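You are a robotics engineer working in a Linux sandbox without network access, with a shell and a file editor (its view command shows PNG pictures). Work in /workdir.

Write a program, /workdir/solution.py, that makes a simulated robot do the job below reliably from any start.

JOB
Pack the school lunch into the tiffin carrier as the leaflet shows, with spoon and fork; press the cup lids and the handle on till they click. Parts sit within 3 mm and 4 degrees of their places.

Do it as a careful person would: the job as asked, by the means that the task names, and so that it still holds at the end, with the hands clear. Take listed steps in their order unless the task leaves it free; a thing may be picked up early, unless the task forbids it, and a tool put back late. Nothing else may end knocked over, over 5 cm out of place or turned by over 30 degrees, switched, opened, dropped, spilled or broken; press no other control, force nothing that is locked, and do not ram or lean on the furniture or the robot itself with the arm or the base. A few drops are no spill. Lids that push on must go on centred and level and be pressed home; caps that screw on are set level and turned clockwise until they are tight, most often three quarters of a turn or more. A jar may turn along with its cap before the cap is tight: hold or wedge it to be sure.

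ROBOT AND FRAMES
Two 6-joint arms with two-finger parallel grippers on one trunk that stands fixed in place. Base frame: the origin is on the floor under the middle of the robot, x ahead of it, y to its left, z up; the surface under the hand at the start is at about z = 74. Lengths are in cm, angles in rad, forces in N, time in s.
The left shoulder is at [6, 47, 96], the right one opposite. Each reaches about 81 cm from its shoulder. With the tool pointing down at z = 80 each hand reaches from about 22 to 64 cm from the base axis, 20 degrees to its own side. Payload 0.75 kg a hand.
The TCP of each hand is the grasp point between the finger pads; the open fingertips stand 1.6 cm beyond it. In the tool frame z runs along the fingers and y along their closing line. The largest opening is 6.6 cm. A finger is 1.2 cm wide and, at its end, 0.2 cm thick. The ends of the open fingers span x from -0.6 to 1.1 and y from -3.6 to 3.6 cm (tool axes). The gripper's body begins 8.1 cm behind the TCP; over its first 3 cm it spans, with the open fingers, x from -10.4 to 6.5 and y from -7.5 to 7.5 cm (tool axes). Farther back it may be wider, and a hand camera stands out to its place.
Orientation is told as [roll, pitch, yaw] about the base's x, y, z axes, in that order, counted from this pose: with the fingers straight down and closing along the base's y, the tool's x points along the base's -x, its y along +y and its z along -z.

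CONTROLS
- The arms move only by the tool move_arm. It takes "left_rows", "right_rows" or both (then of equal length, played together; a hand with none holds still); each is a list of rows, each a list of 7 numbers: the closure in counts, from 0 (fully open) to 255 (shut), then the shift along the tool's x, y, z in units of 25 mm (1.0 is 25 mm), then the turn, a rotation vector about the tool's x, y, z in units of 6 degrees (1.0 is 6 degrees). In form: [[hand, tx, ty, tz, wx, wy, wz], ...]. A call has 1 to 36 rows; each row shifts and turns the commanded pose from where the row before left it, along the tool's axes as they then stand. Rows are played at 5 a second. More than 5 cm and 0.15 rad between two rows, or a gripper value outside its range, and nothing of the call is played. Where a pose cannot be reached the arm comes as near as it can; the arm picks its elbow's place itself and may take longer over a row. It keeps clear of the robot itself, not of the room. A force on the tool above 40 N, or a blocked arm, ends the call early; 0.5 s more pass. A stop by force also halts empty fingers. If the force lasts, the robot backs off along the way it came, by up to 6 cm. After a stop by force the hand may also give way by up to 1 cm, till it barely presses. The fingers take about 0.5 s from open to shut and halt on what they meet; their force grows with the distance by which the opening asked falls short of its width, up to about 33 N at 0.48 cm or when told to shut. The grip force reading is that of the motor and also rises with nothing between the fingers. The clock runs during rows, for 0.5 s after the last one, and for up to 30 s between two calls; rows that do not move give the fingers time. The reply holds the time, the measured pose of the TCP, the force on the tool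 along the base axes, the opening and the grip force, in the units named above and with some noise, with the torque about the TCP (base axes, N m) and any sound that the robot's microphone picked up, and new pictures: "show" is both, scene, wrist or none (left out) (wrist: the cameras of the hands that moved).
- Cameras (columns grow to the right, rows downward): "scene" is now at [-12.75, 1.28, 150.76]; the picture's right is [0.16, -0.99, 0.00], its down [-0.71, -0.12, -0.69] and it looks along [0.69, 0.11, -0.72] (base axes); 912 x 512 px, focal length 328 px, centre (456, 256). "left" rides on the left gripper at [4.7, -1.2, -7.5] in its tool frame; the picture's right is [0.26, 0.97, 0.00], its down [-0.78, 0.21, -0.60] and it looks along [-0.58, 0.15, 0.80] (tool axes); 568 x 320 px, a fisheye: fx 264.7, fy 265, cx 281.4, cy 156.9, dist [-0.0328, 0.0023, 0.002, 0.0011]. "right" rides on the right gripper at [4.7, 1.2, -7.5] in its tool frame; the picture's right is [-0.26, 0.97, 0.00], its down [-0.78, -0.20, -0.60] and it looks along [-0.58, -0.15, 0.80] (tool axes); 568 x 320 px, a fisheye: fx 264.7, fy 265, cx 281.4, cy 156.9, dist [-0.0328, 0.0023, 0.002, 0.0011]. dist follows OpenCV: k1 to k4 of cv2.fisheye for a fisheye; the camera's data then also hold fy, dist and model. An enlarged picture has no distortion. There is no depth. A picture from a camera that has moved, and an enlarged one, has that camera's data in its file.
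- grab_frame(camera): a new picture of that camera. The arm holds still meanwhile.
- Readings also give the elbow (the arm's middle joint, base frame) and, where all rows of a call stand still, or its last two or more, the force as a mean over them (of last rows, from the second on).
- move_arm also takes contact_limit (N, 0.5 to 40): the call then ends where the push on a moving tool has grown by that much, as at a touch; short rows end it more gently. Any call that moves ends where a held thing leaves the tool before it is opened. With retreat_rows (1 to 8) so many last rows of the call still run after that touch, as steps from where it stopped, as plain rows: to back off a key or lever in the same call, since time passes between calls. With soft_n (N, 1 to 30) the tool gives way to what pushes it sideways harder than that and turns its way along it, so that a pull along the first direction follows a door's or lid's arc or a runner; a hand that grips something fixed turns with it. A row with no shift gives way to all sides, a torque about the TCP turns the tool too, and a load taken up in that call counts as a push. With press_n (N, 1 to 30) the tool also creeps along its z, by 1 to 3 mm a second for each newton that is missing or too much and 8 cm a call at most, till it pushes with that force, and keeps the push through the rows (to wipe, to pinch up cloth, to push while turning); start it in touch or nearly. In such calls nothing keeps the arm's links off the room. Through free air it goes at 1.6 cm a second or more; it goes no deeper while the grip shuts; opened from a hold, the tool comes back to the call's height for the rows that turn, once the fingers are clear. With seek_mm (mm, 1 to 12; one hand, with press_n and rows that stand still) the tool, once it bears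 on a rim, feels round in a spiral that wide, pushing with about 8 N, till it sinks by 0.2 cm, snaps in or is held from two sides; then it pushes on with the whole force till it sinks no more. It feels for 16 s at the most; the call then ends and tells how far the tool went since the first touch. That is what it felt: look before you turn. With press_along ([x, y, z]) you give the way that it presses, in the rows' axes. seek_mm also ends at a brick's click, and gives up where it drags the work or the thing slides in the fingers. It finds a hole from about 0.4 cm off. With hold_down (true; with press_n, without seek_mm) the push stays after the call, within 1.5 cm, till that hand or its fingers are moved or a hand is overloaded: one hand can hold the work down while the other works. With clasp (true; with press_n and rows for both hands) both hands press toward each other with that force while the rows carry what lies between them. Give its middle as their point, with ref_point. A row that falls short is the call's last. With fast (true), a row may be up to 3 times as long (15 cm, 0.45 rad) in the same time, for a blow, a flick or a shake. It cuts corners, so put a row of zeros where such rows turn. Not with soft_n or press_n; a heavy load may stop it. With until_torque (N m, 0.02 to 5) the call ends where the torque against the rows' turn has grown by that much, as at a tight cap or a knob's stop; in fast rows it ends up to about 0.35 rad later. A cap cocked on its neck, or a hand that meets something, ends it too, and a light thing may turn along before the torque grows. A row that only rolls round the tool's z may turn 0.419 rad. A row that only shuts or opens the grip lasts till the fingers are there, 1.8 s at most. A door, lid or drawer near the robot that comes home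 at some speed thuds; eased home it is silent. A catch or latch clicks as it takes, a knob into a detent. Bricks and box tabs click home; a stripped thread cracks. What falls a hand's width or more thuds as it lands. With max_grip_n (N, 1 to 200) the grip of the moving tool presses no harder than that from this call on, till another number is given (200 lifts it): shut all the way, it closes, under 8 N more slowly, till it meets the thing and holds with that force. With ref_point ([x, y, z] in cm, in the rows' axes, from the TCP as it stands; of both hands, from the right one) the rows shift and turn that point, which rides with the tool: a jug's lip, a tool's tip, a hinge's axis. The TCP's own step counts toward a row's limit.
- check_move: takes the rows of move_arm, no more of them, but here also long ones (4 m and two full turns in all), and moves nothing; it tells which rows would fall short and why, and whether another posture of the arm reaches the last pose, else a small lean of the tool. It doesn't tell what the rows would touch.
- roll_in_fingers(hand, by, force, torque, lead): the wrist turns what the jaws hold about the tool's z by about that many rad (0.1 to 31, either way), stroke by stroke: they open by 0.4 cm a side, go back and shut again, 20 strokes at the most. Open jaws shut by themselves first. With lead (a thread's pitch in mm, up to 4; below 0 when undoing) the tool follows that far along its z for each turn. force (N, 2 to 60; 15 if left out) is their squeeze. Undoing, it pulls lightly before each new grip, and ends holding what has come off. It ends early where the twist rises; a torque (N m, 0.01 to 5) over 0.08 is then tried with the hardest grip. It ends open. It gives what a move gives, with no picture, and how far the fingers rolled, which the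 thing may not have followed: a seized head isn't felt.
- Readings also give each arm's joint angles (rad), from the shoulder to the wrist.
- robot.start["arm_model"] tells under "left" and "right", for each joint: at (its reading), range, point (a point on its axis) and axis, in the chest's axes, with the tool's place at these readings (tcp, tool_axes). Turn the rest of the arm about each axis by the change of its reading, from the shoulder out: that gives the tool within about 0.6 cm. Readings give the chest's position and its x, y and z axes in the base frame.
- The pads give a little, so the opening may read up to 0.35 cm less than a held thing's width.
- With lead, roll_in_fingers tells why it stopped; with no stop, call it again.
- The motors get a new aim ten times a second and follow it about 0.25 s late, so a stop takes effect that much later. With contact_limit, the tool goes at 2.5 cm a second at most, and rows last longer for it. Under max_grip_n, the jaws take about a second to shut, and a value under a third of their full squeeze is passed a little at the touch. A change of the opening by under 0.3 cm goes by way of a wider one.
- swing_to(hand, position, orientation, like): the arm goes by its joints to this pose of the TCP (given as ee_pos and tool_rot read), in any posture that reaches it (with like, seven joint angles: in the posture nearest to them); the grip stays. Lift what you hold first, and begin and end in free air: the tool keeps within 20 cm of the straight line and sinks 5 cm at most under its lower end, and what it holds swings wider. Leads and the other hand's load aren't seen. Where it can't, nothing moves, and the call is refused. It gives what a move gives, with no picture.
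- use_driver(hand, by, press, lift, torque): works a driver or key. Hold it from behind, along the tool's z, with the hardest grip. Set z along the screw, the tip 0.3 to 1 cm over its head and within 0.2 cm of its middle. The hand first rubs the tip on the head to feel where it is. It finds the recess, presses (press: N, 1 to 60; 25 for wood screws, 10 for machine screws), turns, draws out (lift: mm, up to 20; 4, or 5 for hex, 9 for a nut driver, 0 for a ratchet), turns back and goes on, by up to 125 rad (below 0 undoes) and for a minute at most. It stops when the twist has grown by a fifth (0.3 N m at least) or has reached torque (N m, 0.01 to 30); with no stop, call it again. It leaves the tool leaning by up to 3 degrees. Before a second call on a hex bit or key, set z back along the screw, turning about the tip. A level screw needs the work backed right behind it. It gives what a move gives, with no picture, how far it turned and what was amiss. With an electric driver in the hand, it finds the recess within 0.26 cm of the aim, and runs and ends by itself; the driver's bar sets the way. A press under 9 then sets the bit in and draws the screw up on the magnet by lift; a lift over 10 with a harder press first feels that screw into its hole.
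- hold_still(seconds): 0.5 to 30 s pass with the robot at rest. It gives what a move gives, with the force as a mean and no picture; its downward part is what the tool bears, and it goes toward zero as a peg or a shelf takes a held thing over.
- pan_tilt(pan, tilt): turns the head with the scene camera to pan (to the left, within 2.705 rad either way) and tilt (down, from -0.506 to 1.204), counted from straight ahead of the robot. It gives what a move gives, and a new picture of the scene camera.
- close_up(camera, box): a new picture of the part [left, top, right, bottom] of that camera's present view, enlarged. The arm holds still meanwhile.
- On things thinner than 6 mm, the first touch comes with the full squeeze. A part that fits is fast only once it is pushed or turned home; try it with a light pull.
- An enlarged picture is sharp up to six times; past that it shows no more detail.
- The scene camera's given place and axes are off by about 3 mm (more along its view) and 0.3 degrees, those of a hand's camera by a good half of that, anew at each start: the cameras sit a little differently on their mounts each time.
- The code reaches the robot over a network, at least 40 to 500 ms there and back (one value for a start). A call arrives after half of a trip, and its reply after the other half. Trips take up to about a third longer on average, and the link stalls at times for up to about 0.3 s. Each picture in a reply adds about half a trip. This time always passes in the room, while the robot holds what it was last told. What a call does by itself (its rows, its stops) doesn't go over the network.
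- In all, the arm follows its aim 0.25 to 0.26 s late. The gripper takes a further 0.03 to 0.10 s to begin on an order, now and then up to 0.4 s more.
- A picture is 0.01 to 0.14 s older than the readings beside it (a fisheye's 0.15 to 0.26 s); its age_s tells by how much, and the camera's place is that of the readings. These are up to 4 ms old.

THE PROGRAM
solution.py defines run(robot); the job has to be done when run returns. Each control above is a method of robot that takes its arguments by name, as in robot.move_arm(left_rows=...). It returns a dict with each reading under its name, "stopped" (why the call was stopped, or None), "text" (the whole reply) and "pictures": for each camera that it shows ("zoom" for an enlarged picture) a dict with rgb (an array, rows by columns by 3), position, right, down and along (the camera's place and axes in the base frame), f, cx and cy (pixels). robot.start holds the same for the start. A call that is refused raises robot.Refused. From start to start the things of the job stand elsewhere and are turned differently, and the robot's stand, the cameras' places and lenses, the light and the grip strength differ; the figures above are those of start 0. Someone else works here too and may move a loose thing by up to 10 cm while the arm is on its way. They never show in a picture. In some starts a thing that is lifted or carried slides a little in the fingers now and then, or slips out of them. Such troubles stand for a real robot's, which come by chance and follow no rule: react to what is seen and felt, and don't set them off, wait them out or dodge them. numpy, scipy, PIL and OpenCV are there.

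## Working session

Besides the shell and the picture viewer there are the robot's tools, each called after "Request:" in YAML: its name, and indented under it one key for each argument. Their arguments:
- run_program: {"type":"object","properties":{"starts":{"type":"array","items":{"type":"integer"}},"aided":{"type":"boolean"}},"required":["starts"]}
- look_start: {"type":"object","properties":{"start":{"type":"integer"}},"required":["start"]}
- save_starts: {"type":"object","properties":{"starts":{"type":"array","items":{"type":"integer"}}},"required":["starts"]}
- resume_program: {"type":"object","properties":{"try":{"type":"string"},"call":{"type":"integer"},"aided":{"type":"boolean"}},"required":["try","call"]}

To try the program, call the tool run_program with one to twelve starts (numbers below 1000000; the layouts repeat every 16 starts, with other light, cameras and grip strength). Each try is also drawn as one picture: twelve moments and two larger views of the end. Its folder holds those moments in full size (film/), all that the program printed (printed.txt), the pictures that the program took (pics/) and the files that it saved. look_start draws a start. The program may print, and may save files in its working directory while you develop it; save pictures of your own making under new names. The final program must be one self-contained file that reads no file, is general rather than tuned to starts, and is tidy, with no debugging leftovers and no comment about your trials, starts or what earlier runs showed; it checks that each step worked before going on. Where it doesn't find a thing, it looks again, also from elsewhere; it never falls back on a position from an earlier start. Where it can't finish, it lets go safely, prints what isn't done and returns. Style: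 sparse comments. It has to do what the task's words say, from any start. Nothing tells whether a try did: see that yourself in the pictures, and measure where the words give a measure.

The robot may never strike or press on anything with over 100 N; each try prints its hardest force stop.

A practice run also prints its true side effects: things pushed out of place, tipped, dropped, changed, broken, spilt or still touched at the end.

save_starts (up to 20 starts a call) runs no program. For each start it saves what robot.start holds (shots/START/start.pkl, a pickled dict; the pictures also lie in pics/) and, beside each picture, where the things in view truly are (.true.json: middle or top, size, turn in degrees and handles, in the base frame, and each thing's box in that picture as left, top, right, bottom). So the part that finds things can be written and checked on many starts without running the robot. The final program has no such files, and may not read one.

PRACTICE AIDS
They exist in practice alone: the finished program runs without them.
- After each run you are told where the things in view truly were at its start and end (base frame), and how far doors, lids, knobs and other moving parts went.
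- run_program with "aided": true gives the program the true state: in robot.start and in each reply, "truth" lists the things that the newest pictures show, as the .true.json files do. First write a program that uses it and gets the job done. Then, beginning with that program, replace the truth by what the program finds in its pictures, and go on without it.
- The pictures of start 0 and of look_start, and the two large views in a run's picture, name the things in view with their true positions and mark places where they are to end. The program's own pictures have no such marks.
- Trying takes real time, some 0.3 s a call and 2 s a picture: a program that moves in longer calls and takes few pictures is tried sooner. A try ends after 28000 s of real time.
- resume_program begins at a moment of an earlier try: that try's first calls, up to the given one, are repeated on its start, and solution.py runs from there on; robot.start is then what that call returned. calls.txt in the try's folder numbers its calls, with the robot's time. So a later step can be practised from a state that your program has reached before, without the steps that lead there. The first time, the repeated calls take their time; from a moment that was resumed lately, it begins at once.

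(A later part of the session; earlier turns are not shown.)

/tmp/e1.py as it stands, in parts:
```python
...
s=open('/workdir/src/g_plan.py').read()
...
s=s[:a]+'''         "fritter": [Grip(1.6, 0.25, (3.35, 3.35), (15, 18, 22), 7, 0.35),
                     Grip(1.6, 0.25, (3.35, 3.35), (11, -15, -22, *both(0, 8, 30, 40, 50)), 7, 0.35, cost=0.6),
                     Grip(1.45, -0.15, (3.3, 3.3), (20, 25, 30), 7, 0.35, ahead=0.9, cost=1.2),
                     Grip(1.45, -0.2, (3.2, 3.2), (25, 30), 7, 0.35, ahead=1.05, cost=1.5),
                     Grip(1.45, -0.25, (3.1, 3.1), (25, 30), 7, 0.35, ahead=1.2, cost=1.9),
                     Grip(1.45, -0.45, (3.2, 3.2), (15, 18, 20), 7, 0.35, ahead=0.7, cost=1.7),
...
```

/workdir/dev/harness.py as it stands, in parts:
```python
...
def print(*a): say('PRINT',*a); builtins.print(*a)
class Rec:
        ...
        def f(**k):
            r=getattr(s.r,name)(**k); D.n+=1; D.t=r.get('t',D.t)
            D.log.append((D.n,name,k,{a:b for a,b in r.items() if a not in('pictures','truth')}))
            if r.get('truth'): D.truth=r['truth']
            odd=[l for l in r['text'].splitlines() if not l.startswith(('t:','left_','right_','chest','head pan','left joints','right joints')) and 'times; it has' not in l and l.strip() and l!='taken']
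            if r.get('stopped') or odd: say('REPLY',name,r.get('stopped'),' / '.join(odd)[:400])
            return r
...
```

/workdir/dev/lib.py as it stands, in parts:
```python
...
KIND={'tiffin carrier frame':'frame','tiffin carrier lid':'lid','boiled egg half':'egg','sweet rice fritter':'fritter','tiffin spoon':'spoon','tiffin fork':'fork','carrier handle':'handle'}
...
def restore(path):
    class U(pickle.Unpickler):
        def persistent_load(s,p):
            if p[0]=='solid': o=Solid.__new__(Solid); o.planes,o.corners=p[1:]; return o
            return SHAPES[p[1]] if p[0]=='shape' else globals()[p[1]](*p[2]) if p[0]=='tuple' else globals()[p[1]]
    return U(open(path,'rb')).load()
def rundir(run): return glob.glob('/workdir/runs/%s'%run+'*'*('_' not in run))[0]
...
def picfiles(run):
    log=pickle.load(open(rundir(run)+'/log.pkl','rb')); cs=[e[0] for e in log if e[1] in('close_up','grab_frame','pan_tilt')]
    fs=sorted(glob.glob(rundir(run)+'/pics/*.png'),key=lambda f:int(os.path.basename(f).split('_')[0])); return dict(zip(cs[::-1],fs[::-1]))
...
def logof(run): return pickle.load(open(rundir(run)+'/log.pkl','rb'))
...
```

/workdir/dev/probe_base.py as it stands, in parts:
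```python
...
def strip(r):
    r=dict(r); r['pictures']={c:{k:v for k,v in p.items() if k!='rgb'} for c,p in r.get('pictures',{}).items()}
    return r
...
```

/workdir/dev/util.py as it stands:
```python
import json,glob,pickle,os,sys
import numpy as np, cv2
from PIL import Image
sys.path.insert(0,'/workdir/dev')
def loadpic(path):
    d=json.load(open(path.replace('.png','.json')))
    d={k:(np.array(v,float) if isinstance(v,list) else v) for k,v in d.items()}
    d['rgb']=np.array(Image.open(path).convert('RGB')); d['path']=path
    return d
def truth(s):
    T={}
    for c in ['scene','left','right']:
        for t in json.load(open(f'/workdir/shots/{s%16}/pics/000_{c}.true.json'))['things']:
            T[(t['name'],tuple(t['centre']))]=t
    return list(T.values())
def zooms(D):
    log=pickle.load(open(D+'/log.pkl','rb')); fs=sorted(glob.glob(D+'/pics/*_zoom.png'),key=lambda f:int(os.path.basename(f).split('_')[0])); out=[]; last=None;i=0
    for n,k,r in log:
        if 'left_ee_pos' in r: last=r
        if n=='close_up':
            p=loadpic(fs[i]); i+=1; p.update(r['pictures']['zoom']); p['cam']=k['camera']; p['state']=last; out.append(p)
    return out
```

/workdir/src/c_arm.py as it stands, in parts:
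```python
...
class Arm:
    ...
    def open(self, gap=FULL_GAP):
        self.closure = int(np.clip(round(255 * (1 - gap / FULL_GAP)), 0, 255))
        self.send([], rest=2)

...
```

```bash
cd /workdir/runs; sed -n 462,497p 025_start14/log.txt | cut -c1-230; ls 025_start14 | head -5; ls 025_start14/film; cat 025_start14/calls.txt | sed -n 509,513p | cut -c1-300
```

```text
 498 1026.0   error lid [ 0.07 -0.05  0.01] aside 0.10 h 0.01 lean 0.9 yaw 0.0
 498 1026.0 PLACED lid True try 1
 498 1026.0 TRUTH frame [53.0, 22.4, 83.8] yaw -90.0 tilt 0.0 mine [53.45 22.33] -89.8 | lid [-0.2  0.3] z[15.4 18.2] yaw -111 tilt 0 | divided tin [-0.1  0.2] z[10.4 16. ] yaw -179 tilt 0 | fritter [ 2.1 -2. ] z[11.2 14.1] yaw 15
 498 1026.0 CHECKPOINT 498 done 14 cpu 290 00:51 MB 507
 498 1026.0 TAKE left handle [32.24 25.06 74.  ] lean 0 w 1.6/3.4
 502 1035.2   fit f0502 cam [0.04 -0.13 -0.04 | 0.1 -0.1 -0.2] frame 0.69/242 [-0.01 -0.03 0.00 | 0.0 -0.0 -0.1] stand 0.87/144 [0.00 0.00 -0.01 | -0.0 0.0 0.0] handle 0.99/211 [-0.01 -0.02 0.01 | -0.0 -0.0 0.1] tray 1.00/101 [0.0
 503 1037.9   move z8.0 [-0.10 0.07 0.00 | 0.0 0.2 -0.2] F [-5.2, 3.0, 2.2]
 505 1037.9   fit f0505 cam [0.04 0.01 -0.12 | 0.1 -0.0 0.0] handle 0.94/216 [0.02 0.01 -0.01 | 0.0 -0.0 -0.0]
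 505 1037.9   settle True 0 [-0.11 -0.01 -0.10 | -0.0 0.2 -0.2]
 506 1041.2   move z4.8 [0.03 -0.10 0.07 | -0.2 -0.2 -0.4] F [1.7, -0.2, 3.1]
 506 1041.2   settle True 0 [0.03 -0.10 0.07 | -0.2 -0.2 -0.4]
 507 1042.9   shut 1.44 19.9
 508 1045.3   move z11.3 [0.02 0.10 -0.18 | -0.0 0.2 -0.2] F [0.0, 0.6, -5.1]
 510 1045.3   fit f0510 cam [-0.01 0.00 -0.00 | -0.0 0.0 0.1] handle 0.97/122 [-0.00 0.05 0.01 | -0.3 0.3 -0.1]
 510 1045.3   grip off [-0.08 0.03 -0.07 | -0.6 0.2 -0.1] gap 1.44
 510 1045.3 PUT handle [53.42 22.33 92.19] way 0.00 () 0
 511 1050.2 REPLY move_arm stopped in row 13 (left hand): the held thing left the tool; the commanded pose is now the measured one heard: thud / stopped in row 13 (left hand): the held thing left the tool; the commanded pose is no
 511 1050.2 PRINT Trying again: the left arm was stopped: stopped in row 13 (left hand): the held thing left the tool; the commanded pose is now the measured one.
 512 1051.3 TRUTH frame [53.0, 22.4, 83.8] yaw -90.0 tilt 0.0 mine [53.42 22.33] -89.8 | lid [-0.2  0.3] z[15.4 18.2] yaw -111 tilt 0 | divided tin [-0.1  0.2] z[10.4 16. ] yaw -179 tilt 0 | fritter [ 2.1 -2. ] z[11.2 14.1] yaw 15
 512 1051.3 CHECKPOINT 512 done 14 cpu 292 00:52 MB 507
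 513 1051.3 FIND handle False [41.22 16.59 99.99] -> [41.22 16.59 99.99]
 515 1058.0 FIND handle False [41.22 16.59 99.99] -> [41.22 16.59 99.99]
 516 1058.0 FIND handle False [41.22 16.59 99.99] -> [41.22 16.59 99.99]
 518 1066.6 FIND handle False [41.22 16.59 99.99] -> [41.22 16.59 99.99]
 520 1074.7 FIND handle False [41.22 16.59 99.99] -> [41.22 16.59 99.99]
 522 1081.3 FIND handle False [41.22 16.59 99.99] -> [41.22 16.59 99.99]
 524 1087.6 FIND handle False [41.22 16.59 99.99] -> [41.22 16.59 99.99]
 526 1096.4 FIND handle False [41.22 16.59 99.99] -> [41.22 16.59 99.99]
 528 1102.6 FIND handle False [41.22 16.59 99.99] -> [41.22 16.59 99.99]
 531 1113.0 FIND handle False [41.22 16.59 99.99] -> [41.22 16.59 99.99]
 533 1119.7 FIND handle False [41.22 16.59 99.99] -> [41.22 16.59 99.99]
 535 1125.5 FIND handle False [41.22 16.59 99.99] -> [41.22 16.59 99.99]
 537 1131.0 FIND handle False [41.22 16.59 99.99] -> [41.22 16.59 99.99]
 538 1139.1 PRINT Stopping: I can't find: handle
 538 1139.1 PRINT left: ['handle', 'spoon', 'fork']
 539 1139.1 TRUTH frame [53.0, 22.4, 83.8] yaw -90.0 tilt 0.0 mine [53.42 22.33] -89.8 | lid [-0.2  0.3] z[15.4 18.2] yaw -111 tilt 0 | divided tin [-0.1  0.2] z[10.4 16. ] yaw -179 tilt 0 | fritter [ 2.1 -2. ] z[11.2 14.1] yaw 15
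calls.txt
ck_102.pkl
ck_129.pkl
ck_160.pkl
ck_184.pkl
00_0s.png
01_41s.png
02_86s.png
03_145s.png
04_189s.png
05_244s.png
06_330s.png
07_411s.png
08_544s.png
09_679s.png
10_952s.png
11_1140s.png
509 1045.6 s grab_frame
510 1046.0 s close_up
511 1050.2 s move_arm
512 1051.3 s swing_to
513 1051.5 s close_up
```

```bash
cd /workdir/runs; sed -n 318,352p 025_start15/log.txt | cut -c1-230; cat ../dev/audit.py | head -60
```

```text
 353  653.8   grip off [0.01 -0.06 -0.17 | -0.1 -0.0 -0.2] gap 3.41
 353  653.8 PUT fritter [55.29 21.07 85.19] way 3.49 () 1.5
 356  660.9   fit f0356 cam [-0.00 -0.07 0.05 | -0.0 -0.0 -0.0] fritter 0.84/49 [0.02 -0.01 0.07 | 0.0 0.0 -0.0] frame 0.82/358 [-0.02 0.04 0.00 | -0.0 0.0 0.1] divided tin 0.74/389 [-0.03 0.03 0.00 | -0.0 -0.0 0.5]
 356  660.9   settle True 0 [0.02 -0.11 0.05 | 0.1 0.0 0.2]
 357  663.5   move z16.0 [0.01 0.02 -0.09 | 0.2 -0.1 0.2] F [1.5, 0.1, 2.8]
 357  663.5   settle True 0 [0.02 0.03 -0.10 | 0.2 -0.1 0.2]
 359  663.5   fit f0359 cam [-0.02 -0.00 0.02 | -0.1 -0.0 -0.0] fritter 0.86/43 [-0.02 -0.02 0.01 | -0.0 0.0 -0.0] frame 0.84/377 [-0.00 0.02 0.00 | -0.0 0.0 0.1] divided tin 0.69/371 [0.00 -0.00 0.00 | -0.0 -0.0 -0.2]
 360  665.4   move z15.4 [0.02 -0.01 0.12 | 0.2 -0.1 0.0] F [1.2, -0.9, 2.9]
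 362  667.3   settle True 2 [0.01 0.08 0.08 | 0.4 -0.1 -0.1]
 362  667.3   lower True (0, 0)
 364  670.5   move z18.5 [-0.01 -0.03 0.23 | -0.1 -0.1 -0.0] F [-0.2, -1.4, -4.8]
 366  670.5   fit f0366 cam [0.00 0.01 -0.02 | 0.0 -0.0 -0.0] frame 0.83/384 [-0.00 0.01 0.00 | -0.0 0.0 -0.0] divided tin 0.74/429 [0.02 0.00 0.00 | -0.0 -0.0 0.4] fritter 0.72/89 [-0.32 -0.01 0.03 | -0.0 -0.0 -0.0]
 366  670.5   error fritter [0.31 0.1  0.03] aside 0.33 h 0.03 lean 0.0 yaw 0.0
 370  675.1   fit f0370 cam [-0.01 -0.03 0.04 | 0.0 -0.0 0.1] frame 0.79/352 [-0.00 -0.03 0.00 | 0.0 0.0 0.1] divided tin 0.72/478 [0.01 -0.00 -0.00 | -0.0 -0.0 -0.2] fritter 0.78/72 [0.00 0.03 0.06 | -0.0 0.0 0.0]
 370  675.1   error fritter [0.32 0.07 0.06] aside 0.33 h 0.06 lean 0.0 yaw 0.0
 370  675.1 PLACED fritter False try 1
 370  675.1 TRUTH frame [52.9, 22.5, 83.8] yaw -90.0 tilt 0.0 mine [53.14 23.25] -90.1 | divided tin [0. 0.] z[10.4 16. ] yaw -179 tilt 0 | fritter [2.4 2.2] z[11.2 14.1] yaw -60 tilt 0 | plain tin [ 0.  -0.1] z[ 5.4 11. ] yaw 98 
 370  675.1 CHECKPOINT 370 done 9 cpu 220 00:42 MB 492
 370  675.1 TAKE left fritter [55.41 20.79 85.25] lean 25 w 3.2/3.8
 374  684.5   fit f0374 cam [-0.06 -0.01 0.03 | 0.1 0.1 0.1]
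 376  684.5   fit f0376 cam [-0.02 -0.04 -0.01 | 0.0 -0.0 -0.0] fritter 0.79/85 [0.06 0.05 -0.04 | -0.0 0.0 -0.0]
 377  686.7   settle True 1 [-0.03 -0.03 -0.11 | 0.6 -0.3 0.1]
 378  688.7   move z14.6 [-0.20 -0.02 0.09 | 0.1 -0.0 0.1] F [-6.3, 3.7, 1.0]
 381  691.6   settle False 3 [-0.02 0.05 0.14 | -0.2 -1.2 0.5]
 382  693.4   shut 3.1 4.7
 383  694.5 REPLY move_arm stopped in row 3 (left hand): the held thing left the tool; the commanded pose is now the measured one stopped in row 3 (left hand): the held thing left the tool; the commanded pose is now the measured o
 383  694.5 PRINT Trying again: the left arm was stopped: stopped in row 3 (left hand): the held thing left the tool; the commanded pose is now the measured one.
 385  698.1   move z15.0 [0.05 0.08 0.04 | 0.0 -0.3 0.0] F [-3.1, 2.0, 0.9]
 386  698.9 TRUTH frame [52.9, 22.5, 83.8] yaw -90.0 tilt 0.0 mine [53.13 23.23] -90.2 | divided tin [-0.2 -0.2] z[10.4 16. ] yaw -179 tilt 0 | fritter [1.7 1.7] z[11.2 14.1] yaw -53 tilt 0 | plain tin [-0.1 -0.2] z[ 5.4 11. ] yaw
 386  698.9 CHECKPOINT 386 done 9 cpu 224 00:43 MB 492
 387  698.9 FIND fritter False [55.46 20.82 86.  ] -> [55.46 20.82 86.  ]
 389  709.7 FIND fritter True [55.46 20.82 86.  ] -> [55.28 21.7  84.84]
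 389  709.7 PRINT The fritter may be a little off, and the fingers can't get at it.
 389  709.7 TRUTH frame [52.9, 22.5, 83.8] yaw -90.0 tilt 0.0 mine [53.13 23.23] -90.2 | divided tin [-0.2 -0.2] z[10.4 16. ] yaw -179 tilt 0 | fritter [1.7 1.7] z[11.2 14.1] yaw -53 tilt 0 | plain tin [-0.1 -0.1] z[ 5.4 11. ] yaw
 389  709.7 CHECKPOINT 389 done 10 cpu 235 00:43 MB 492
# true displacements of things that were not in the hand, between consecutive fits
from lib import *
import re
def audit(run):
    lines=open(rundir(run)+'/log.txt').read().splitlines()
    ev=[(int(l[:4]),l[12:]) for l in lines if l[:4].strip().isdigit() and l[12:].startswith(('TAKE','PUT'))]
    last={}
    for f in sorted(glob.glob(rundir(run)+'/f*.pkl')):
        n=int(f[-8:-4]); d=restore(f); cur=[e for e in ev if e[0]<n]; cur=cur[-1][1] if cur else ''
        names={}
        for t in d['truth']: names.setdefault(KIND.get(t['name'],t['name']),[]).append(t)
        fr=names.get('frame',[None])[0]
        for k,ts in names.items():
            old=last.setdefault(k,[])
            for t in sorted(ts,key=lambda t:min([np.linalg.norm(np.subtract(t['centre'],o[1]['centre'])) for o in old],default=0)):
                free=[o for o in old if o[0]!=n]
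                o=min(free,key=lambda o:np.linalg.norm(np.subtract(t['centre'],o[1]['centre'])),default=None)
                if o is None or (len(old)<COUNTS.get(k,1) and np.linalg.norm(np.subtract(t['centre'],o[1]['centre']))>2): old.append([n,t]); continue
                dd=np.subtract(t['centre'],o[1]['centre']); dy=wrap(t['yaw']-o[1]['yaw'],360)
                held=any(k in e[1] for e in ev if o[0]<=e[0]<n) or k in cur
                rider=fr and k!='frame' and np.hypot(*np.subtract(t['centre'],fr['centre'])[:2])<8.5
                if not held and not rider and (np.linalg.norm(dd)>.25 or (abs(dy)>2 and k!='fritter')): print('  %d-%d %s moved %s yaw %.0f to %s during %s'%(o[0],n,k,dd,dy,t['centre'],cur[:45]))
                o[:]=n,t
for r in sys.argv[1:]: print(r); audit(r)
```

```bash
cd /workdir/runs; for d in $(ls -d 0*_start* ); do f=$d/log.txt; [ -f $f ] || continue; n=$(grep -c " TAKE " $f); last=$(tail -1 $f | cut -c1-4); s=$(awk '/ TAKE /{t=$5" "$6} /REPLY.*left the tool/{printf "%s(%s,row%s%s) ", $1,t,$9,($0~/thud/?",thud":"")}' $f); echo "$d takes=$n calls=$last $s"; done; grep -h "grip off" */log.txt | awk '{gsub(/[\[\]|]/," "); d=sqrt($5*$5+$6*$6+$7*$7); if (d>0.45) c++; n++} END {print c, n}'
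```

```text
010_start3 takes=1 calls=  82 
011_start3 takes=0 calls= 
012_start3 takes=0 calls= 
013_start3 takes=4 calls= 
014_start3 takes=1 calls= 
015_start12 takes=9 calls=  60 
015_start3 takes=13 calls= 160 
015_start4 takes=10 calls=  64 
015_start6 takes=0 calls=  27 
016_start12 takes=13 calls= 230 
016_start3 takes=13 calls= 219 
016_start6 takes=16 calls= 287 
017_start12 takes=9 calls= 280 
017_start3 takes=9 calls= 315 
017_start6 takes=11 calls= 362 
018_start3 takes=24 calls= 554 
018_start5 takes=11 calls= 364 
019_start0 takes=5 calls= 144 
019_start8 takes=24 calls= 555 283(cup lid,row(left) 
020_start0 takes=8 calls= 278 
020_start5 takes=7 calls= 251 
020_start8 takes=8 calls= 282 
021_start0 takes=21 calls= 691 
021_start11 takes=0 calls=  29 
021_start7 takes=0 calls=  29 
022_start1 takes=19 calls= 545 482(lid [,row(right) 
022_start11 takes=30 calls= 795 379(fritter [52.45,row(left) 407(fritter [51.89,row(left) 422(fritter [46.3,row(left) 438(fritter [46.61,row(left) 454(fritter [46.3,row(left) 502(fritter [60.7,row(left) 523(fritter [60.8,row(left) 568(fritter [46.78,row(left) 
022_start2 takes=32 calls= 832 
022_start3 takes=27 calls= 696 123(plain tin,row(left,thud) 338(fritter [37.93,row(left) 540(fritter [32.57,row(left) 
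022_start4 takes=20 calls= 599 
022_start7 takes=24 calls= 670 
023_start10 takes=22 calls= 557 437(fritter [55.41,row(left) 492(fritter [55.84,row(left) 
023_start12 takes=19 calls= 577 
023_start5 takes=16 calls= 266 
023_start6 takes=22 calls= 682 
023_start8 takes=22 calls= 691 
023_start9 takes=22 calls= 747 
024_start12 takes=24 calls= 976 454(fritter [55.01,row(left) 498(fritter [54.61,row(left) 524(fritter [54.47,row(left) 807(fritter [54.61,row(left) 826(fritter [54.99,row(left) 
025_start10 takes=20 calls= 669 
025_start13 takes=9 calls= 
025_start14 takes=18 calls= 539 42(noodle tin,row(left) 511(handle [32.24,row(left,thud) 
025_start15 takes=24 calls= 724 383(fritter [55.41,row(left) 
025_start2 takes=24 calls= 963 219(sauce cup,row(left) 
025_start5 takes=20 calls= 677 
17 501
```

```bash
cd /workdir/runs; grep -h "TRUTH" 025_start14/log.txt | tail -1 | cut -c1-900; python3 - <<'E'
import sys; sys.path.insert(0,'/workdir/dev')
from lib import *
log=logof('025_start14')
for e in log:
    if e[0] in (513,538) and 'truth' in e[3]:
        for t in e[3]['truth']:
            if 'handle' in t['name']: print(e[0],t)
fs=picfiles('025_start14'); print({k:v.split('/')[-1] for k,v in fs.items() if k>=513})
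E
```

```text
 539 1139.1 TRUTH frame [53.0, 22.4, 83.8] yaw -90.0 tilt 0.0 mine [53.42 22.33] -89.8 | lid [-0.2  0.3] z[15.4 18.2] yaw -111 tilt 0 | divided tin [-0.1  0.2] z[10.4 16. ] yaw -179 tilt 0 | fritter [ 2.1 -2. ] z[11.2 14.1] yaw 155 tilt 0 | fritter [1.8 2.2] z[11.2 14.1] yaw 140 tilt 0 | fritter [-2.3  2.4] z[11.2 14.1] yaw -59 tilt 0 | fritter [-2.2 -2. ] z[11.2 14.1] yaw -45 tilt 0
{539: '584_zoom.png', 537: '582_right.png', 535: '580_right.png', 533: '578_right.png', 531: '575_right.png', 528: '572_left.png', 526: '570_left.png', 524: '568_left.png', 522: '566_left.png', 520: '564_left.png', 518: '562_left.png', 516: '559_zoom.png', 515: '558_zoom.png', 513: '556_zoom.png'}
```

```bash
cd /workdir/runs; grep -n "PUT fork\|PUT spoon" 025_start5/log.txt; awk '/PUT fork/{p=1} p' 025_start5/log.txt | head -32 | cut -c1-250; echo; for r in 025_start10 025_start15 023_start12 023_start6 023_start8 023_start9 022_start4 022_start7; do echo $r; awk '/PUT (fork|spoon)/{p=1; print} /PLACED/{p=0} p&&/ move | lower /' $r/log.txt | cut -c1-110 | grep -B2 "lower\|PUT" | grep -v "^--" | grep "PUT\|lower\|move" | tail -8; done
```

```text
514: 595 1098.0 PUT spoon [50.23 27.26 82.5 ] way 0.00 (-1.8, 0, 0.4) 0
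546: 631 1151.5 PUT fork [65.64 25.95 82.5 ] way 3.14 (1.8, 0, 0.4) 0
 631 1151.5 PUT fork [65.64 25.95 82.5 ] way 3.14 (1.8, 0, 0.4) 0
 635 1165.2   fit f0635 cam [0.03 0.03 0.03 | -0.0 -0.0 -0.0] fork 0.75/143 [-0.14 -0.01 0.00 | -0.2 1.6 0.0] frame 0.75/81 [-0.01 -0.03 0.00 | -0.0 -0.0 0.3]
 636 1167.5   move z28.0 [-0.05 -0.01 -0.15 | 0.3 0.5 0.3] F [-14.8, 4.5, -5.0]
 639 1170.9   settle True 3 [0.04 0.00 -0.23 | 0.2 -0.0 0.1]
 640 1172.9   move z27.6 [-0.10 -0.08 -0.02 | 0.1 -0.2 0.1] F [16.0, -5.6, 2.5]
 640 1172.9   settle True 0 [-0.05 -0.06 -0.01 | 0.1 -0.2 0.1]
 641 1174.6   move z26.4 [-0.04 -0.04 -0.09 | 0.1 -0.1 0.1] F [15.9, -4.5, 2.6]
 641 1174.6   settle True 0 [-0.02 -0.03 -0.09 | 0.1 -0.1 0.1]
 643 1174.6   fit f0643 cam [0.02 -0.09 -0.01 | 0.0 0.0 0.1] fork 0.54/98 [-0.03 0.01 0.00 | -0.3 0.8 -0.0] frame 0.63/75 [-0.04 -0.01 0.00 | 0.0 -0.0 -0.4]
 649 1182.5   settle False 6 [-0.06 0.11 -0.47 | 0.2 0.8 0.2]
 650 1184.8   move z25.1 [-0.07 0.07 -0.89 | 0.6 1.2 0.1] F [-3.0, 0.8, 8.7]
 652 1184.8   fit f0652 cam [0.13 -0.05 0.01 | 0.0 0.1 -0.0] fork 0.73/113 [0.01 0.03 -0.00 | -1.0 0.5 -0.0] frame 0.72/68 [0.05 0.03 0.00 | 0.0 0.0 -0.1]
 652 1184.8   error fork [ 0.38 -0.01  5.01] aside 0.20 h 5.00 lean 1.7 yaw 0.0
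 653 1187.2   move z26.5 [-0.01 -0.07 -0.17 | -0.2 0.1 0.2] F [-13.3, 4.5, -3.3]
 653 1187.2   lower False (0, 0)
 654 1188.5   move z26.4 [-0.13 -0.06 -0.10 | -0.2 0.3 0.1] F [-13.7, 5.1, -4.0]
 658 1193.0   settle True 4 [0.01 -0.06 -0.12 | -0.1 -0.2 -0.0]
 660 1193.0   fit f0660 cam [-0.09 -0.02 -0.02 | -0.0 -0.1 0.1] fork 0.66/101 [-0.02 0.03 0.00 | 0.1 0.0 -0.0] frame 0.68/76 [-0.02 -0.02 0.00 | 0.0 0.0 0.0]
 660 1193.0   settle True 0 [-0.03 -0.03 -0.12 | -0.0 -0.2 0.0]
 661 1196.1   move z25.1 [0.03 -0.08 0.20 | -0.2 -0.0 -0.0] F [15.1, -5.0, 0.5]
 663 1196.1   fit f0663 cam [-0.02 -0.02 -0.01 | 0.1 -0.0 -0.0] fork 0.62/76 [0.03 -0.01 0.00 | 1.1 -1.2 -0.0] frame 0.72/93 [0.04 0.00 0.00 | 0.0 0.0 -0.1]
 663 1196.1   error fork [-0.37 -0.1   3.9 ] aside 0.23 h 3.90 lean 1.6 yaw 0.1
 664 1200.3   move z20.8 [-1.01 -0.03 -3.43 | 1.4 4.6 -0.2] F [8.1, -2.8, 20.0]
 664 1200.3   lower True (0, 0)
 666 1204.0   move z23.5 [0.03 -0.05 0.21 | -0.4 -0.3 -0.4] F [12.8, -5.0, 0.2]
 668 1204.0   fit f0668 cam [-0.07 0.11 0.01 | -0.1 -0.0 0.0] frame 0.80/132 [0.06 0.04 -0.00 | 0.0 0.0 0.2] fork 0.52/98 [-0.13 -0.56 0.03 | -4.8 0.2 17.1]
 668 1204.0   error fork [0.07 0.5  0.03] aside 0.13 h 0.01 lean 4.8 yaw 16.9
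 672 1208.5   fit f0672 cam [-0.03 -0.12 -0.04 | 0.2 -0.1 -0.1] frame 0.73/161 [-0.06 -0.03 0.00 | -0.0 -0.0 -0.0] fork 0.28/97 [-0.03 0.19 -0.00 | -0.6 -2.7 9.0]
 672 1208.5 PLACED fork False try 1
 672 1208.5 TRUTH frame [57.9, 27.1, 83.8] yaw 176.0 tilt 0.0 mine [58.08 26.51] -4.6 | handle [ 0. -0.] z[18.3 23.1] yaw -1 tilt 0 | fork [ 8.44 -0.21] z[12.  24.5] yaw -0 tilt 18 | lid [ 0. -0.] z[15.4 18.2] yaw 95 tilt 0 | spoon [-7.32  0.09] z[ 8
 672 1208.5 CHECKPOINT 672 done 16 cpu 324 00:56 MB 483
 673 1208.5 FIND fork False [65.84 26.42 82.5 ] -> [65.84 26.42 82.5 ]

025_start10
025_start15
 680 1222.3   move z24.3 [-0.13 -0.12 -0.07 | 0.0 0.4 -0.3] F [-2.5, 0.0, 1.8]
 683 1226.1   move z20.0 [-0.20 -0.07 -0.37 | 0.6 -0.1 -0.4] F [2.2, 0.9, 8.4]
 683 1226.1   lower True (0, 0)
 685 1229.2   move z22.7 [-0.09 0.02 0.07 | -0.1 -0.4 -0.3] F [1.1, -0.6, -4.7]
 700 1246.8 PUT fork [53.08 15.64 82.49] way 3.14 (0.7, -3, 0.4) 0
 711 1259.7   move z25.4 [0.01 0.03 0.03 | 0.1 -0.1 -0.1] F [0.4, -0.6, 2.4]
 714 1263.4   move z21.0 [0.06 0.01 -0.15 | 0.2 0.1 0.0] F [3.1, -1.1, 4.5]
 714 1263.4   lower True (0, 0)
023_start12
 536 1152.1   move z24.5 [-0.03 -0.07 -0.26 | 0.0 0.6 0.2] F [1.4, -1.0, 3.3]
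 539 1157.0   move z20.2 [-0.11 -0.18 -0.37 | 0.3 0.5 0.0] F [1.6, 1.0, 4.5]
 539 1157.0   lower True (0, 0)
 541 1160.8   move z22.9 [-0.01 -0.02 -0.36 | 0.2 0.5 0.2] F [-0.6, -0.3, -4.3]
 557 1183.0 PUT fork [52.94 14.78 82.49] way 3.14 (1.8, 0, 0.4) 0
 568 1200.8   move z24.4 [-0.08 0.10 -0.02 | -0.0 0.1 0.2] F [0.9, -0.6, 2.2]
 571 1205.8   move z20.1 [-0.05 -0.00 -0.16 | 0.3 -0.0 -0.2] F [1.4, -0.3, 5.9]
 571 1205.8   lower True (0, 0)
023_start6
 614 1072.5   move z24.2 [0.03 -0.07 0.13 | 0.2 -0.0 -0.3] F [2.6, -1.2, 2.9]
 617 1076.3   move z19.9 [0.06 0.18 -0.60 | 1.0 0.0 0.0] F [4.2, 0.7, 10.6]
 617 1076.3   lower True (0, 0)
 619 1079.6   move z22.7 [0.12 0.09 -0.17 | 0.2 -0.1 -0.1] F [-0.9, 0.0, -3.9]
 636 1109.3 PUT fork [31.  6. 74.] way 3.14 () 0
 642 1116.9   move z19.2 [0.07 0.05 -0.01 | -0.1 -0.0 0.2] F [-5.9, -12.5, -2.5]
 643 1121.1   move z12.5 [0.09 -0.22 -0.34 | -0.7 0.2 -0.2] F [1.5, 2.6, 7.4]
 643 1121.1   lower True (0, 0)
023_start8
 630 1136.5   move z24.5 [0.01 -0.10 -0.09 | -0.2 -0.0 -0.2] F [0.6, -2.1, 3.9]
 633 1140.6   move z20.2 [-0.09 0.03 -0.33 | 0.0 0.2 0.2] F [0.0, -0.1, 8.5]
 633 1140.6   lower True (0, 0)
 635 1143.9   move z23.0 [0.07 0.12 -0.22 | -0.1 0.1 -0.4] F [1.3, 0.3, -5.5]
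 649 1171.0 PUT fork [31.  6. 74.] way 3.14 () 0
 655 1179.2   move z19.1 [-0.01 0.03 0.06 | -0.1 -0.2 0.1] F [-6.1, -12.9, -1.1]
 656 1183.3   move z12.4 [-0.05 -0.11 -0.39 | -0.7 0.3 0.3] F [4.1, 6.7, 10.4]
 656 1183.3   lower True (0, 0)
023_start9
 703 1324.3   move z25.1 [-0.24 -0.19 -0.11 | -0.0 0.6 -0.3] F [2.9, 0.4, 3.9]
 706 1328.6   move z20.9 [-0.35 -0.04 -0.40 | -0.2 0.8 -0.1] F [3.1, -1.2, 9.2]
 706 1328.6   lower True (0, 0)
 708 1331.8   move z23.7 [-0.05 -0.13 -0.02 | 0.1 0.1 0.1] F [8.4, -2.9, -1.1]
 722 1350.3 PUT fork [56.34 15.86 82.48] way 3.14 (1.8, 0, 0.4) 0
 734 1366.5   move z25.5 [-0.10 -0.00 -0.07 | 0.2 0.3 -0.4] F [0.3, 0.6, 2.4]
 737 1370.6   move z21.1 [-0.24 0.03 -0.35 | 0.3 0.4 -0.5] F [-0.8, -0.9, 5.7]
 737 1370.6   lower True (0, 0)
022_start4
 556 1039.4   move z24.3 [-0.04 -0.01 0.09 | -0.0 -0.1 -0.1] F [-1.7, -1.0, 0.9]
 559 1043.3   move z20.0 [-0.13 -0.10 -0.34 | -0.1 0.1 -0.1] F [-0.6, 1.3, 6.9]
 559 1043.3   lower True (0, 0)
 561 1046.6   move z22.8 [-0.05 0.01 -0.14 | 0.2 0.1 -0.2] F [2.8, -0.7, -4.0]
 575 1063.2 PUT fork [53.2  14.75 82.49] way 3.14 (1.8, 0, 0.4) 0
 590 1081.7   move z24.4 [0.00 -0.00 -0.16 | -0.2 -0.2 0.3] F [11.4, -5.4, 1.4]
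 593 1085.8   move z20.0 [-0.08 0.03 -0.33 | 0.1 0.1 -0.0] F [2.0, -1.1, 7.1]
 593 1085.8   lower True (0, 0)
022_start7
 622 1173.1   move z24.2 [-0.09 -0.10 0.15 | 0.0 0.1 0.3] F [1.6, -0.3, 3.1]
 625 1177.0   move z20.6 [-0.28 0.19 -0.41 | 1.0 0.2 -0.3] F [6.0, -2.0, 7.7]
 625 1177.0   lower True (0, 0)
 627 1180.9   move z23.3 [-0.06 -0.37 0.09 | -0.3 -0.1 0.1] F [4.4, -2.5, -2.0]
 643 1199.2 PUT fork [54.11 29.82 82.48] way 0.00 (1.8, 0, 0.4) 0
 657 1219.3   move z24.2 [-0.24 -0.08 -0.37 | 0.2 0.5 0.1] F [2.9, 0.0, 5.0]
 660 1223.5   move z19.9 [-0.27 -0.21 -0.31 | 0.3 0.2 -0.5] F [1.9, 0.5, 6.5]
 660 1223.5   lower True (0, 0)
```

```bash
cd /workdir/runs; for d in 02[1235]_start*; do awk -v d=$d '/ PUT /{if(n>0)print d,k,"False x" n, res; k=$4" "$5; n=0; res=""} / lower False/{n++} / lower True/{res="then True " $5 $6} END{if(n>0)print d,k,"False x" n,res}' $d/log.txt; done; echo; for d in 02[235]_start*; do grep "TRUTH" $d/log.txt | grep " lid \[" | grep -v "cup lid \[.*xx" | tail -1 | sed 's/.*mine//' | grep -o "| \(lid\|divided tin\|plain tin\|noodle tin\|handle\) \[[^]]*\]" | tr '\n' ' '; echo $d; done
```

```text
022_start7 spoon [56.38 False x1 then True (0,0)
023_start12 lid [52.59 False x1 then True (0,0)
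023_start9 lid [56.09 False x10 
025_start14 cup lid False x1 then True (0,0)
025_start15 lid [53.27 False x1 then True (0,0)
025_start2 lid [52.84 False x5 then True (0,-0.18)
025_start2 lid [53.02 False x1 then True (0,0)
025_start2 spoon [52.9 False x2 then True (0.15,0)
025_start2 fork [ False x10 
025_start2 fork [ False x3 then True (-0.15,0)
025_start5 fork [65.64 False x1 then True (0,0)

| lid [0.1 0. ] | divided tin [ 0.1 -0.1] 022_start1
| handle [ 0. -0.] | lid [-0.1  0.2] | divided tin [-0.1  0.1] 022_start11
| handle [0. 0.] | lid [-0.1  0.3] | divided tin [0.  0.2] 022_start2
| handle [0. 0.] | lid [0.06 0.21] | divided tin [-0.02  0.1 ] 022_start3
| handle [0. 0.] | lid [0.  0.1] | divided tin [0.  0.1] 022_start4
| handle [0. 0.] | lid [0. 0.] | divided tin [-0.12 -0.07] 022_start7
023_start10
| handle [ 0. -0.] | lid [-0.09  0.11] | divided tin [-0.2   0.01] 023_start12
023_start5
| handle [0. 0.] | lid [0.11 0.2 ] | divided tin [0.2  0.09] 023_start6
| handle [0. 0.] | lid [-0.01 -0.2 ] | divided tin [-0.11 -0.09] 023_start8
| handle [0. 0.] | lid [0.01 0.3 ] | divided tin [-0.09  0.3 ] 023_start9
025_start10
025_start13
| lid [-0.2  0.3] | divided tin [-0.1  0.2] 025_start14
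| handle [0. 0.] | lid [-0.2  0. ] | divided tin [-0.2 -0.1] 025_start15
| handle [0. 0.] | lid [0.11 0.3 ] | divided tin [0.11 0.2 ] 025_start2
| handle [ 0. -0.] | lid [ 0. -0.] | divided tin [ 0. -0.] 025_start5
```

```bash
cd /workdir/dev; cat > t80.py <<'E'
# true offsets (world x,y) of the stacked parts from the frame axis whenever they change
from lib import *
for run in sys.argv[1:]:
    lines=open(rundir(run)+'/log.txt').read().splitlines()
    ev=[(int(l[:4]),l[12:]) for l in lines if l[:4].strip().isdigit() and l[12:].startswith(('TAKE','PUT'))]
    last={}; fr=None; out=[]
    for c,name,k,r in logof(run):
        if 'truth' not in r: continue
        T={KIND.get(t['name'],t['name']):t for t in r['truth']}
        if 'frame' in T: fr=np.array(T['frame']['centre'][:2])
        cur=[e for e in ev if e[0]<c]; cur=cur[-1][1].split('[')[0] if cur else ''
        for kk,z in (('noodle tin',.4),('plain tin',5.4),('divided tin',10.4),('lid',15.4)):
            if kk in T and fr is not None:
                o=np.array(T[kk]['centre'][:2])-fr
                if np.hypot(*o)<1 and abs(T[kk]['foot_top_z'][0]-74-z)<.15 and (kk not in last or np.abs(o-last[kk]).max()>.15):
                    last[kk]=o; out.append('%s(%.1f,%.1f)@%d%s'%(kk[0].upper(),*o,c,'' if kk in cur else '<'+cur.strip()[:16]+'>'))
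    print(run,' '.join(out))
E
export OMP_NUM_THREADS=1 OPENBLAS_NUM_THREADS=1; python3 t80.py 022_start2 022_start3 022_start4 022_start7 023_start6 023_start8 023_start9 023_start12 025_start14 025_start15 025_start2 025_start5
```

```text
022_start2 
022_start3 
022_start4 
022_start7 
023_start6 
023_start8 
023_start9 
023_start12 
025_start14 
025_start15 
025_start2 
025_start5 
```

```bash
cd /workdir/dev; cat harness.py | head -120
```

```text
# ================================================================ development harness
import json, os, pickle, time, traceback, sys, builtins
from PIL import Image
np.set_printoptions(linewidth=200, suppress=True, precision=2)
CFG = json.load(open('/workdir/dev/cfg.json'))
class D: n=0; t=0; pic=0; job=None; log=[]; truth={}; f=None; base=0; ck=0
def say(*a):
    D.f.write('%4d %6.1f ' % (D.n, D.t) + ' '.join(str(x) for x in a) + '\n'); D.f.flush()
def print(*a): say('PRINT',*a); builtins.print(*a)
class Rec:
    def __init__(s, robot): s.r=robot; s.start=robot.start; s.Refused=robot.Refused
    def __getattr__(s, name):
        def f(**k):
            r=getattr(s.r,name)(**k); D.n+=1; D.t=r.get('t',D.t)
            D.log.append((D.n,name,k,{a:b for a,b in r.items() if a not in('pictures','truth')}))
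            if r.get('truth'): D.truth=r['truth']
            odd=[l for l in r['text'].splitlines() if not l.startswith(('t:','left_','right_','chest','head pan','left joints','right joints')) and 'times; it has' not in l and l.strip() and l!='taken']
            if r.get('stopped') or odd: say('REPLY',name,r.get('stopped'),' / '.join(odd)[:400])
            return r
        return f
def fmt(T): x=untwist(T); return '[%.2f %.2f %.2f | %.1f %.1f %.1f]'%(*x[:3],*np.degrees(x[3:]))
def overlay(view,things,others,margin=45):
    im=np.clip(cv2.cvtColor(view.hsv,cv2.COLOR_HSV2RGB)*255,0,255).astype(np.uint8); allp=[]
    for t in things:
        m=view.outline(t,others)
        if len(m)==0: continue
        P,u,n=view.normals(t.pose,m); o,s=view.peaks(u,n,m[:,9:],3); ok=((s>.2)&(abs(o)<np.maximum(1.1,.06*view.f/view.depth(P))[:,None])).any(1); allp.append(u)
        for p,g in zip(u,ok): im[int(p[1]+.5),int(p[0]+.5):int(p[0]+.5)+2]=(0,255,0) if g else (255,0,255)
    if allp and view.size[0]>900:
        u=np.vstack(allp); a=max(int(u[:,0].min())-margin,0); im=im[:,a:int(u[:,0].max())+margin]
    return np.pad(im,((0,max(0,512-im.shape[0])),(0,0),(0,0)))[:512]
def wrap_method(cls,name,before=None,after=None):
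    old=getattr(cls,name)
    def new(self,*a,**k):
        c=before(self,*a,**k) if before else None
        r=old(self,*a,**k)
        if after: after(self,r,c,*a,**k)
        return r
    setattr(cls,name,new)
class P(pickle.Pickler):
    def persistent_id(s,o):
        if isinstance(o,Shape): return ('shape',[k for k,v in SHAPES.items() if v is o][0])
        if isinstance(o,Solid): return ('solid',o.planes,o.corners)
        if isinstance(o,(Grip,Entry)): return ('tuple',type(o).__name__,tuple(o))
        if isinstance(o,type) and o.__name__ in globals() and globals()[o.__name__] is o and o.__module__==Job.__module__: return ('cls',o.__name__)
def _prefit(w,arm,views,groups,*a,**k):
    if CFG.get('dump',1):
        P(open('f%04d.pkl'%D.n,'wb'),protocol=1).dump(dict(side=arm.side,views=[dict(call=v.call,state=v.state,blockers=v.blockers,owner=v.owner) for v in views],groups=groups,things=w.things,a=a,truth=D.truth,tool=arm.pose()))
def _fit(w,r,c,arm,views,groups,*a,**k):
    D.pic+=1; name='f%04d'%D.n
    Image.fromarray(np.hstack([overlay(v,[t for g in groups for t in g.things],w.things) for v in views])).save(name+'.jpg',quality=88)
    G=groups if len(groups)<7 else [g for g in groups if g.count>=25 and (g.support<.45 or np.abs(g.errors[:2]).max()>.25)]
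    say('  fit',name,'cam',fmt(twist(views[0].owner.errors)),*['%s %.2f/%d %s'%(g.things[0].kind,g.support,g.count,fmt(twist(g.errors))) for g in G])
wrap_method(World,'fit',_prefit,_fit)
wrap_method(View,'__init__',lambda v,*a,**k:setattr(v,'call',D.n))
def _settle(arm,r,n0,T,point=(0,0,0),**k):
    m=arm.miss(T,point); say('  settle',r,D.n-n0,'[%.2f %.2f %.2f | %.1f %.1f %.1f]'%(*m[:3],*np.degrees(m[3:])))
wrap_method(Arm,'settle',lambda *a,**k:D.n,_settle)
def _move(arm,r,c,T,*a,**k):
    m=arm.miss(T); say('  move z%.1f'%(T[2,3]-TABLE),'[%.2f %.2f %.2f | %.1f %.1f %.1f]'%(*m[:3],*np.degrees(m[3:])),'F',arm.reading('force'))
wrap_method(Arm,'move',None,_move)
wrap_method(Arm,'send',None,lambda arm,r,c,*a,**k:arm.push and say('  push',arm.push,arm.pose()[:3,3],'F',arm.reading('force'),'gap',arm.gap))
wrap_method(Arm,'shut',None,lambda arm,r,c,*a:say('  shut',arm.gap,arm.reading('finger_force')))
wrap_method(Hands,'take',lambda j,arm,t,h,*a:say('TAKE',arm.side,t.kind,t.pose[:3,3],'lean %.0f w %.1f/%.1f'%(np.degrees(np.pi-lean_of(h.tool)),h.width,h.wide)),lambda j,r,c,arm,t,h,*a:say('  grip off',fmt(arm.grip@h.tool),'gap',arm.gap))
wrap_method(Hands,'put',lambda j,arm,p,w:say('PUT',arm.load.kind,p.pose[:3,3],'way %.2f'%w[0],w[1],w[2]))
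wrap_method(Hands,'lower',None,lambda j,r,c,arm,p,w,ab,aside:say('  lower',r,aside))
def _inspect(j,r,c,arm,p):
    say('PLACED',p.kind,p.filled,'try',p.tries)
def _err(pl,r,c,t):
    if sys._getframe(2).f_code.co_name in('holds','lower') and sys._getframe(3).f_code.co_name!='inspect': say('  error',t.kind,(inv(pl.pose)@t.pose)[:3,3],'aside %.2f h %.2f lean %.1f yaw %.1f'%(*r[:2],*np.degrees(r[2:])))
wrap_method(Place,'error',None,_err)
wrap_method(Job,'inspect',None,_inspect)
wrap_method(World,'find_again',lambda w,t,v:t.pose,lambda w,r,c,t,v:say('FIND',t.kind,r,c[:3,3],'->',t.pose[:3,3]))
TN={'tiffin carrier frame':'frame','tiffin carrier lid':'lid','boiled egg half':'egg','sweet rice fritter':'fritter','tiffin spoon':'spoon','tiffin fork':'fork','carrier handle':'handle'}
def tell_truth(job):
    if not D.truth: return
    T=D.truth; F=[t for t in T if 'frame' in t['name']]
    if not F: return
    f=job.world.frame(); F=F[0]; y0=yaw_of(f.pose); y=y0+wrap(np.radians(F['yaw'])-y0,np.pi); Q=inv(flat(*F['centre'][:2],TABLE,y)); o=['frame %s yaw %.1f tilt %.1f mine %s %.1f'%(F['centre'],F['yaw'],F['tilt'],f.pose[:2,3],np.degrees(y0))]
    T=sorted([t for t in T if t is not F and np.hypot(*apply(Q,t['centre'])[:2])<9],key=lambda t:-t['centre'][2])
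    for t in T[:6]:
        o.append('%s %s z%s yaw %.0f tilt %.0f'%(TN.get(t['name'],t['name']),apply(Q,t['centre'])[:2],np.array(t['foot_top_z'])-TABLE,np.degrees(wrap(np.radians(t['yaw'])-y)),t['tilt']))
    say('TRUTH',' | '.join(o))
def checkpoint(job):
    tell_truth(job)
    rob,w=job.link.robot,job.world; job.link.robot=None; now=job.link.now; job.link.now={k:v for k,v in now.items() if k!='pictures'}
    keep=w.whole.hsv,w.whole.lab,w.whole.filled; w.whole.hsv=w.whole.lab=w.whole.filled=None
    P(open('ck_%d.pkl'%D.n,'wb'),protocol=1).dump((job,D.n)); job.link.robot=rob; job.link.now=now; w.whole.hsv,w.whole.lab,w.whole.filled=keep
    pickle.dump(D.log,open('log.pkl','wb'))
    say('CHECKPOINT',D.n,'done',sum(p.filled for p in job.places),'cpu %.0f'%time.process_time(),time.strftime('%H:%M'),'MB',__import__('resource').getrusage(0).ru_maxrss//1024)
def restore(path):
    class U(pickle.Unpickler):
        def persistent_load(s,p):
            if p[0]=='solid': o=Solid.__new__(Solid); o.planes,o.corners=p[1:]; return o
            return SHAPES[p[1]] if p[0]=='shape' else globals()[p[1]](*p[2]) if p[0]=='tuple' else globals()[p[1]]
    return U(open(path,'rb')).load()
def _begin(j,r,c):
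    for a in j.arms: say('calib',a.side,np.degrees(a.errors[:6]),a.errors[6:9],a.errors[12:15])
    say('wall %.1f'%j.world.wall,' '.join('%s(%.1f,%.1f,%.0f)'%(t.kind,*t.pose[:2,3],np.degrees(yaw_of(t.pose))) for t in j.world.things))
wrap_method(Job,'begin',None,_begin)
wrap_method(World,'survey',None,lambda w,r,c,v:(any(map(w.lacking,COUNTS)) or D.n<8) and say('survey lacking',[k for k in COUNTS if w.lacking(k)],'cpu %.0f'%time.process_time(),' '.join('%s %.2f'%(t.kind[:4],t.score) for t in w.things)))
def run(robot):
    D.f=open('log.txt','w'); rec=Rec(robot); job=None
    try:
        try:
            if CFG.get('resume') and robot.start['t']>0:
                job,D.n=restore(CFG['resume']); job.link.robot=rec; job.link.now=robot.start
                if CFG.get('script'): exec(open(CFG['script']).read(),{**globals(),'job':job})
            else:
                job=Job(rec); job.begin()
                job.places=[p for p in job.places if p.kind not in CFG.get('skip',())]
                checkpoint(job)
            while job.next_place() and job.places.index(job.next_place())<CFG.get('stop',99) and time.process_time()<CFG.get('cpu',1500):
                job.pack(job.next_place()); checkpoint(job)
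        except (Trouble,GiveUp) as why: print('Stopping:',why)
        if CFG.get('stop',99)>90: job.finish()
        print('left:',[p.kind for p in job.places if not p.filled])
        if D.truth: job.world.scene(apply(job.world.frame().pose,UP*10),3); tell_truth(job)
```

```bash
cd /workdir/dev; python3 - <<'E'
s=open('t80.py').read()
s=s.replace("""    for c,name,k,r in logof(run):
        if 'truth' not in r: continue
""","""    for f in sorted(glob.glob(rundir(run)+'/f*.pkl')):
        c=int(f[-8:-4]); r=restore(f)
""")
open('t80.py','w').write(s)
E
export OMP_NUM_THREADS=1 OPENBLAS_NUM_THREADS=1; python3 t80.py 022_start2 022_start3 022_start4 022_start7 023_start6 023_start8 023_start9 023_start12 025_start14 025_start15 025_start2 025_start5
```

```text
022_start2 N(0.0,-0.1)@84 P(0.1,-0.1)@205 N(0.1,0.1)@325<PUT cup lid> P(0.2,0.1)@325<PUT cup lid> D(0.2,0.0)@351 N(0.0,-0.1)@581<TAKE left fritte> L(0.2,0.0)@645
022_start3 N(0.0,0.0)@60 P(0.1,-0.1)@154 D(0.0,-0.1)@328 D(0.2,-0.2)@406<TAKE left fritte> D(0.2,0.0)@614<PUT lid> L(0.2,0.0)@614
022_start4 N(0.0,0.0)@58 P(0.0,0.0)@146 D(0.1,0.0)@325 L(0.1,0.0)@503
022_start7 N(0.1,0.0)@64 P(0.1,-0.1)@169 D(0.1,-0.2)@329 L(0.1,0.0)@489
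023_start6 N(0.0,0.1)@56 P(0.1,0.0)@139 D(0.0,0.1)@326 N(0.1,-0.1)@498<PUT fritter> D(0.1,-0.2)@498<PUT fritter> L(0.2,-0.1)@554
023_start8 N(0.1,0.0)@52 P(0.1,0.0)@132 P(-0.1,-0.2)@328<PUT cup lid> D(0.0,-0.2)@356 L(0.0,-0.1)@564
023_start9 N(0.1,0.0)@53 P(0.2,-0.1)@157 D(0.1,0.0)@334 P(0.0,0.0)@539<PUT lid> P(0.2,0.0)@584<PUT lid> L(0.1,0.2)@590 D(0.3,0.1)@637<PUT lid> L(0.3,0.0)@637
023_start12 N(0.0,0.0)@66 P(0.1,0.1)@165 P(-0.1,0.0)@249<PUT cup lid> D(-0.1,0.1)@303 L(0.1,0.2)@474
025_start14 N(0.0,0.1)@75 P(0.1,0.0)@160 P(0.1,0.2)@305<PUT cup lid> D(0.2,0.1)@334 L(0.3,0.2)@498
025_start15 N(0.0,-0.1)@59 P(0.0,0.0)@148 D(0.0,0.0)@341 N(-0.1,0.1)@393<TAKE left fritte> D(-0.2,0.2)@393<TAKE left fritte> L(0.0,0.2)@621
025_start2 N(0.1,-0.1)@85 P(0.2,-0.1)@206 P(0.0,-0.2)@317<PUT cup lid> P(0.0,0.0)@349<PUT cup lid> D(0.0,0.0)@377 L(0.0,0.1)@608 D(0.2,-0.1)@633<PUT lid> L(0.2,-0.1)@633 P(0.2,0.0)@730<PUT spoon>
025_start5 N(0.0,-0.1)@58 P(0.1,0.0)@210 D(0.0,0.1)@370 L(0.1,-0.1)@543 P(-0.1,0.0)@618<PUT spoon>
```

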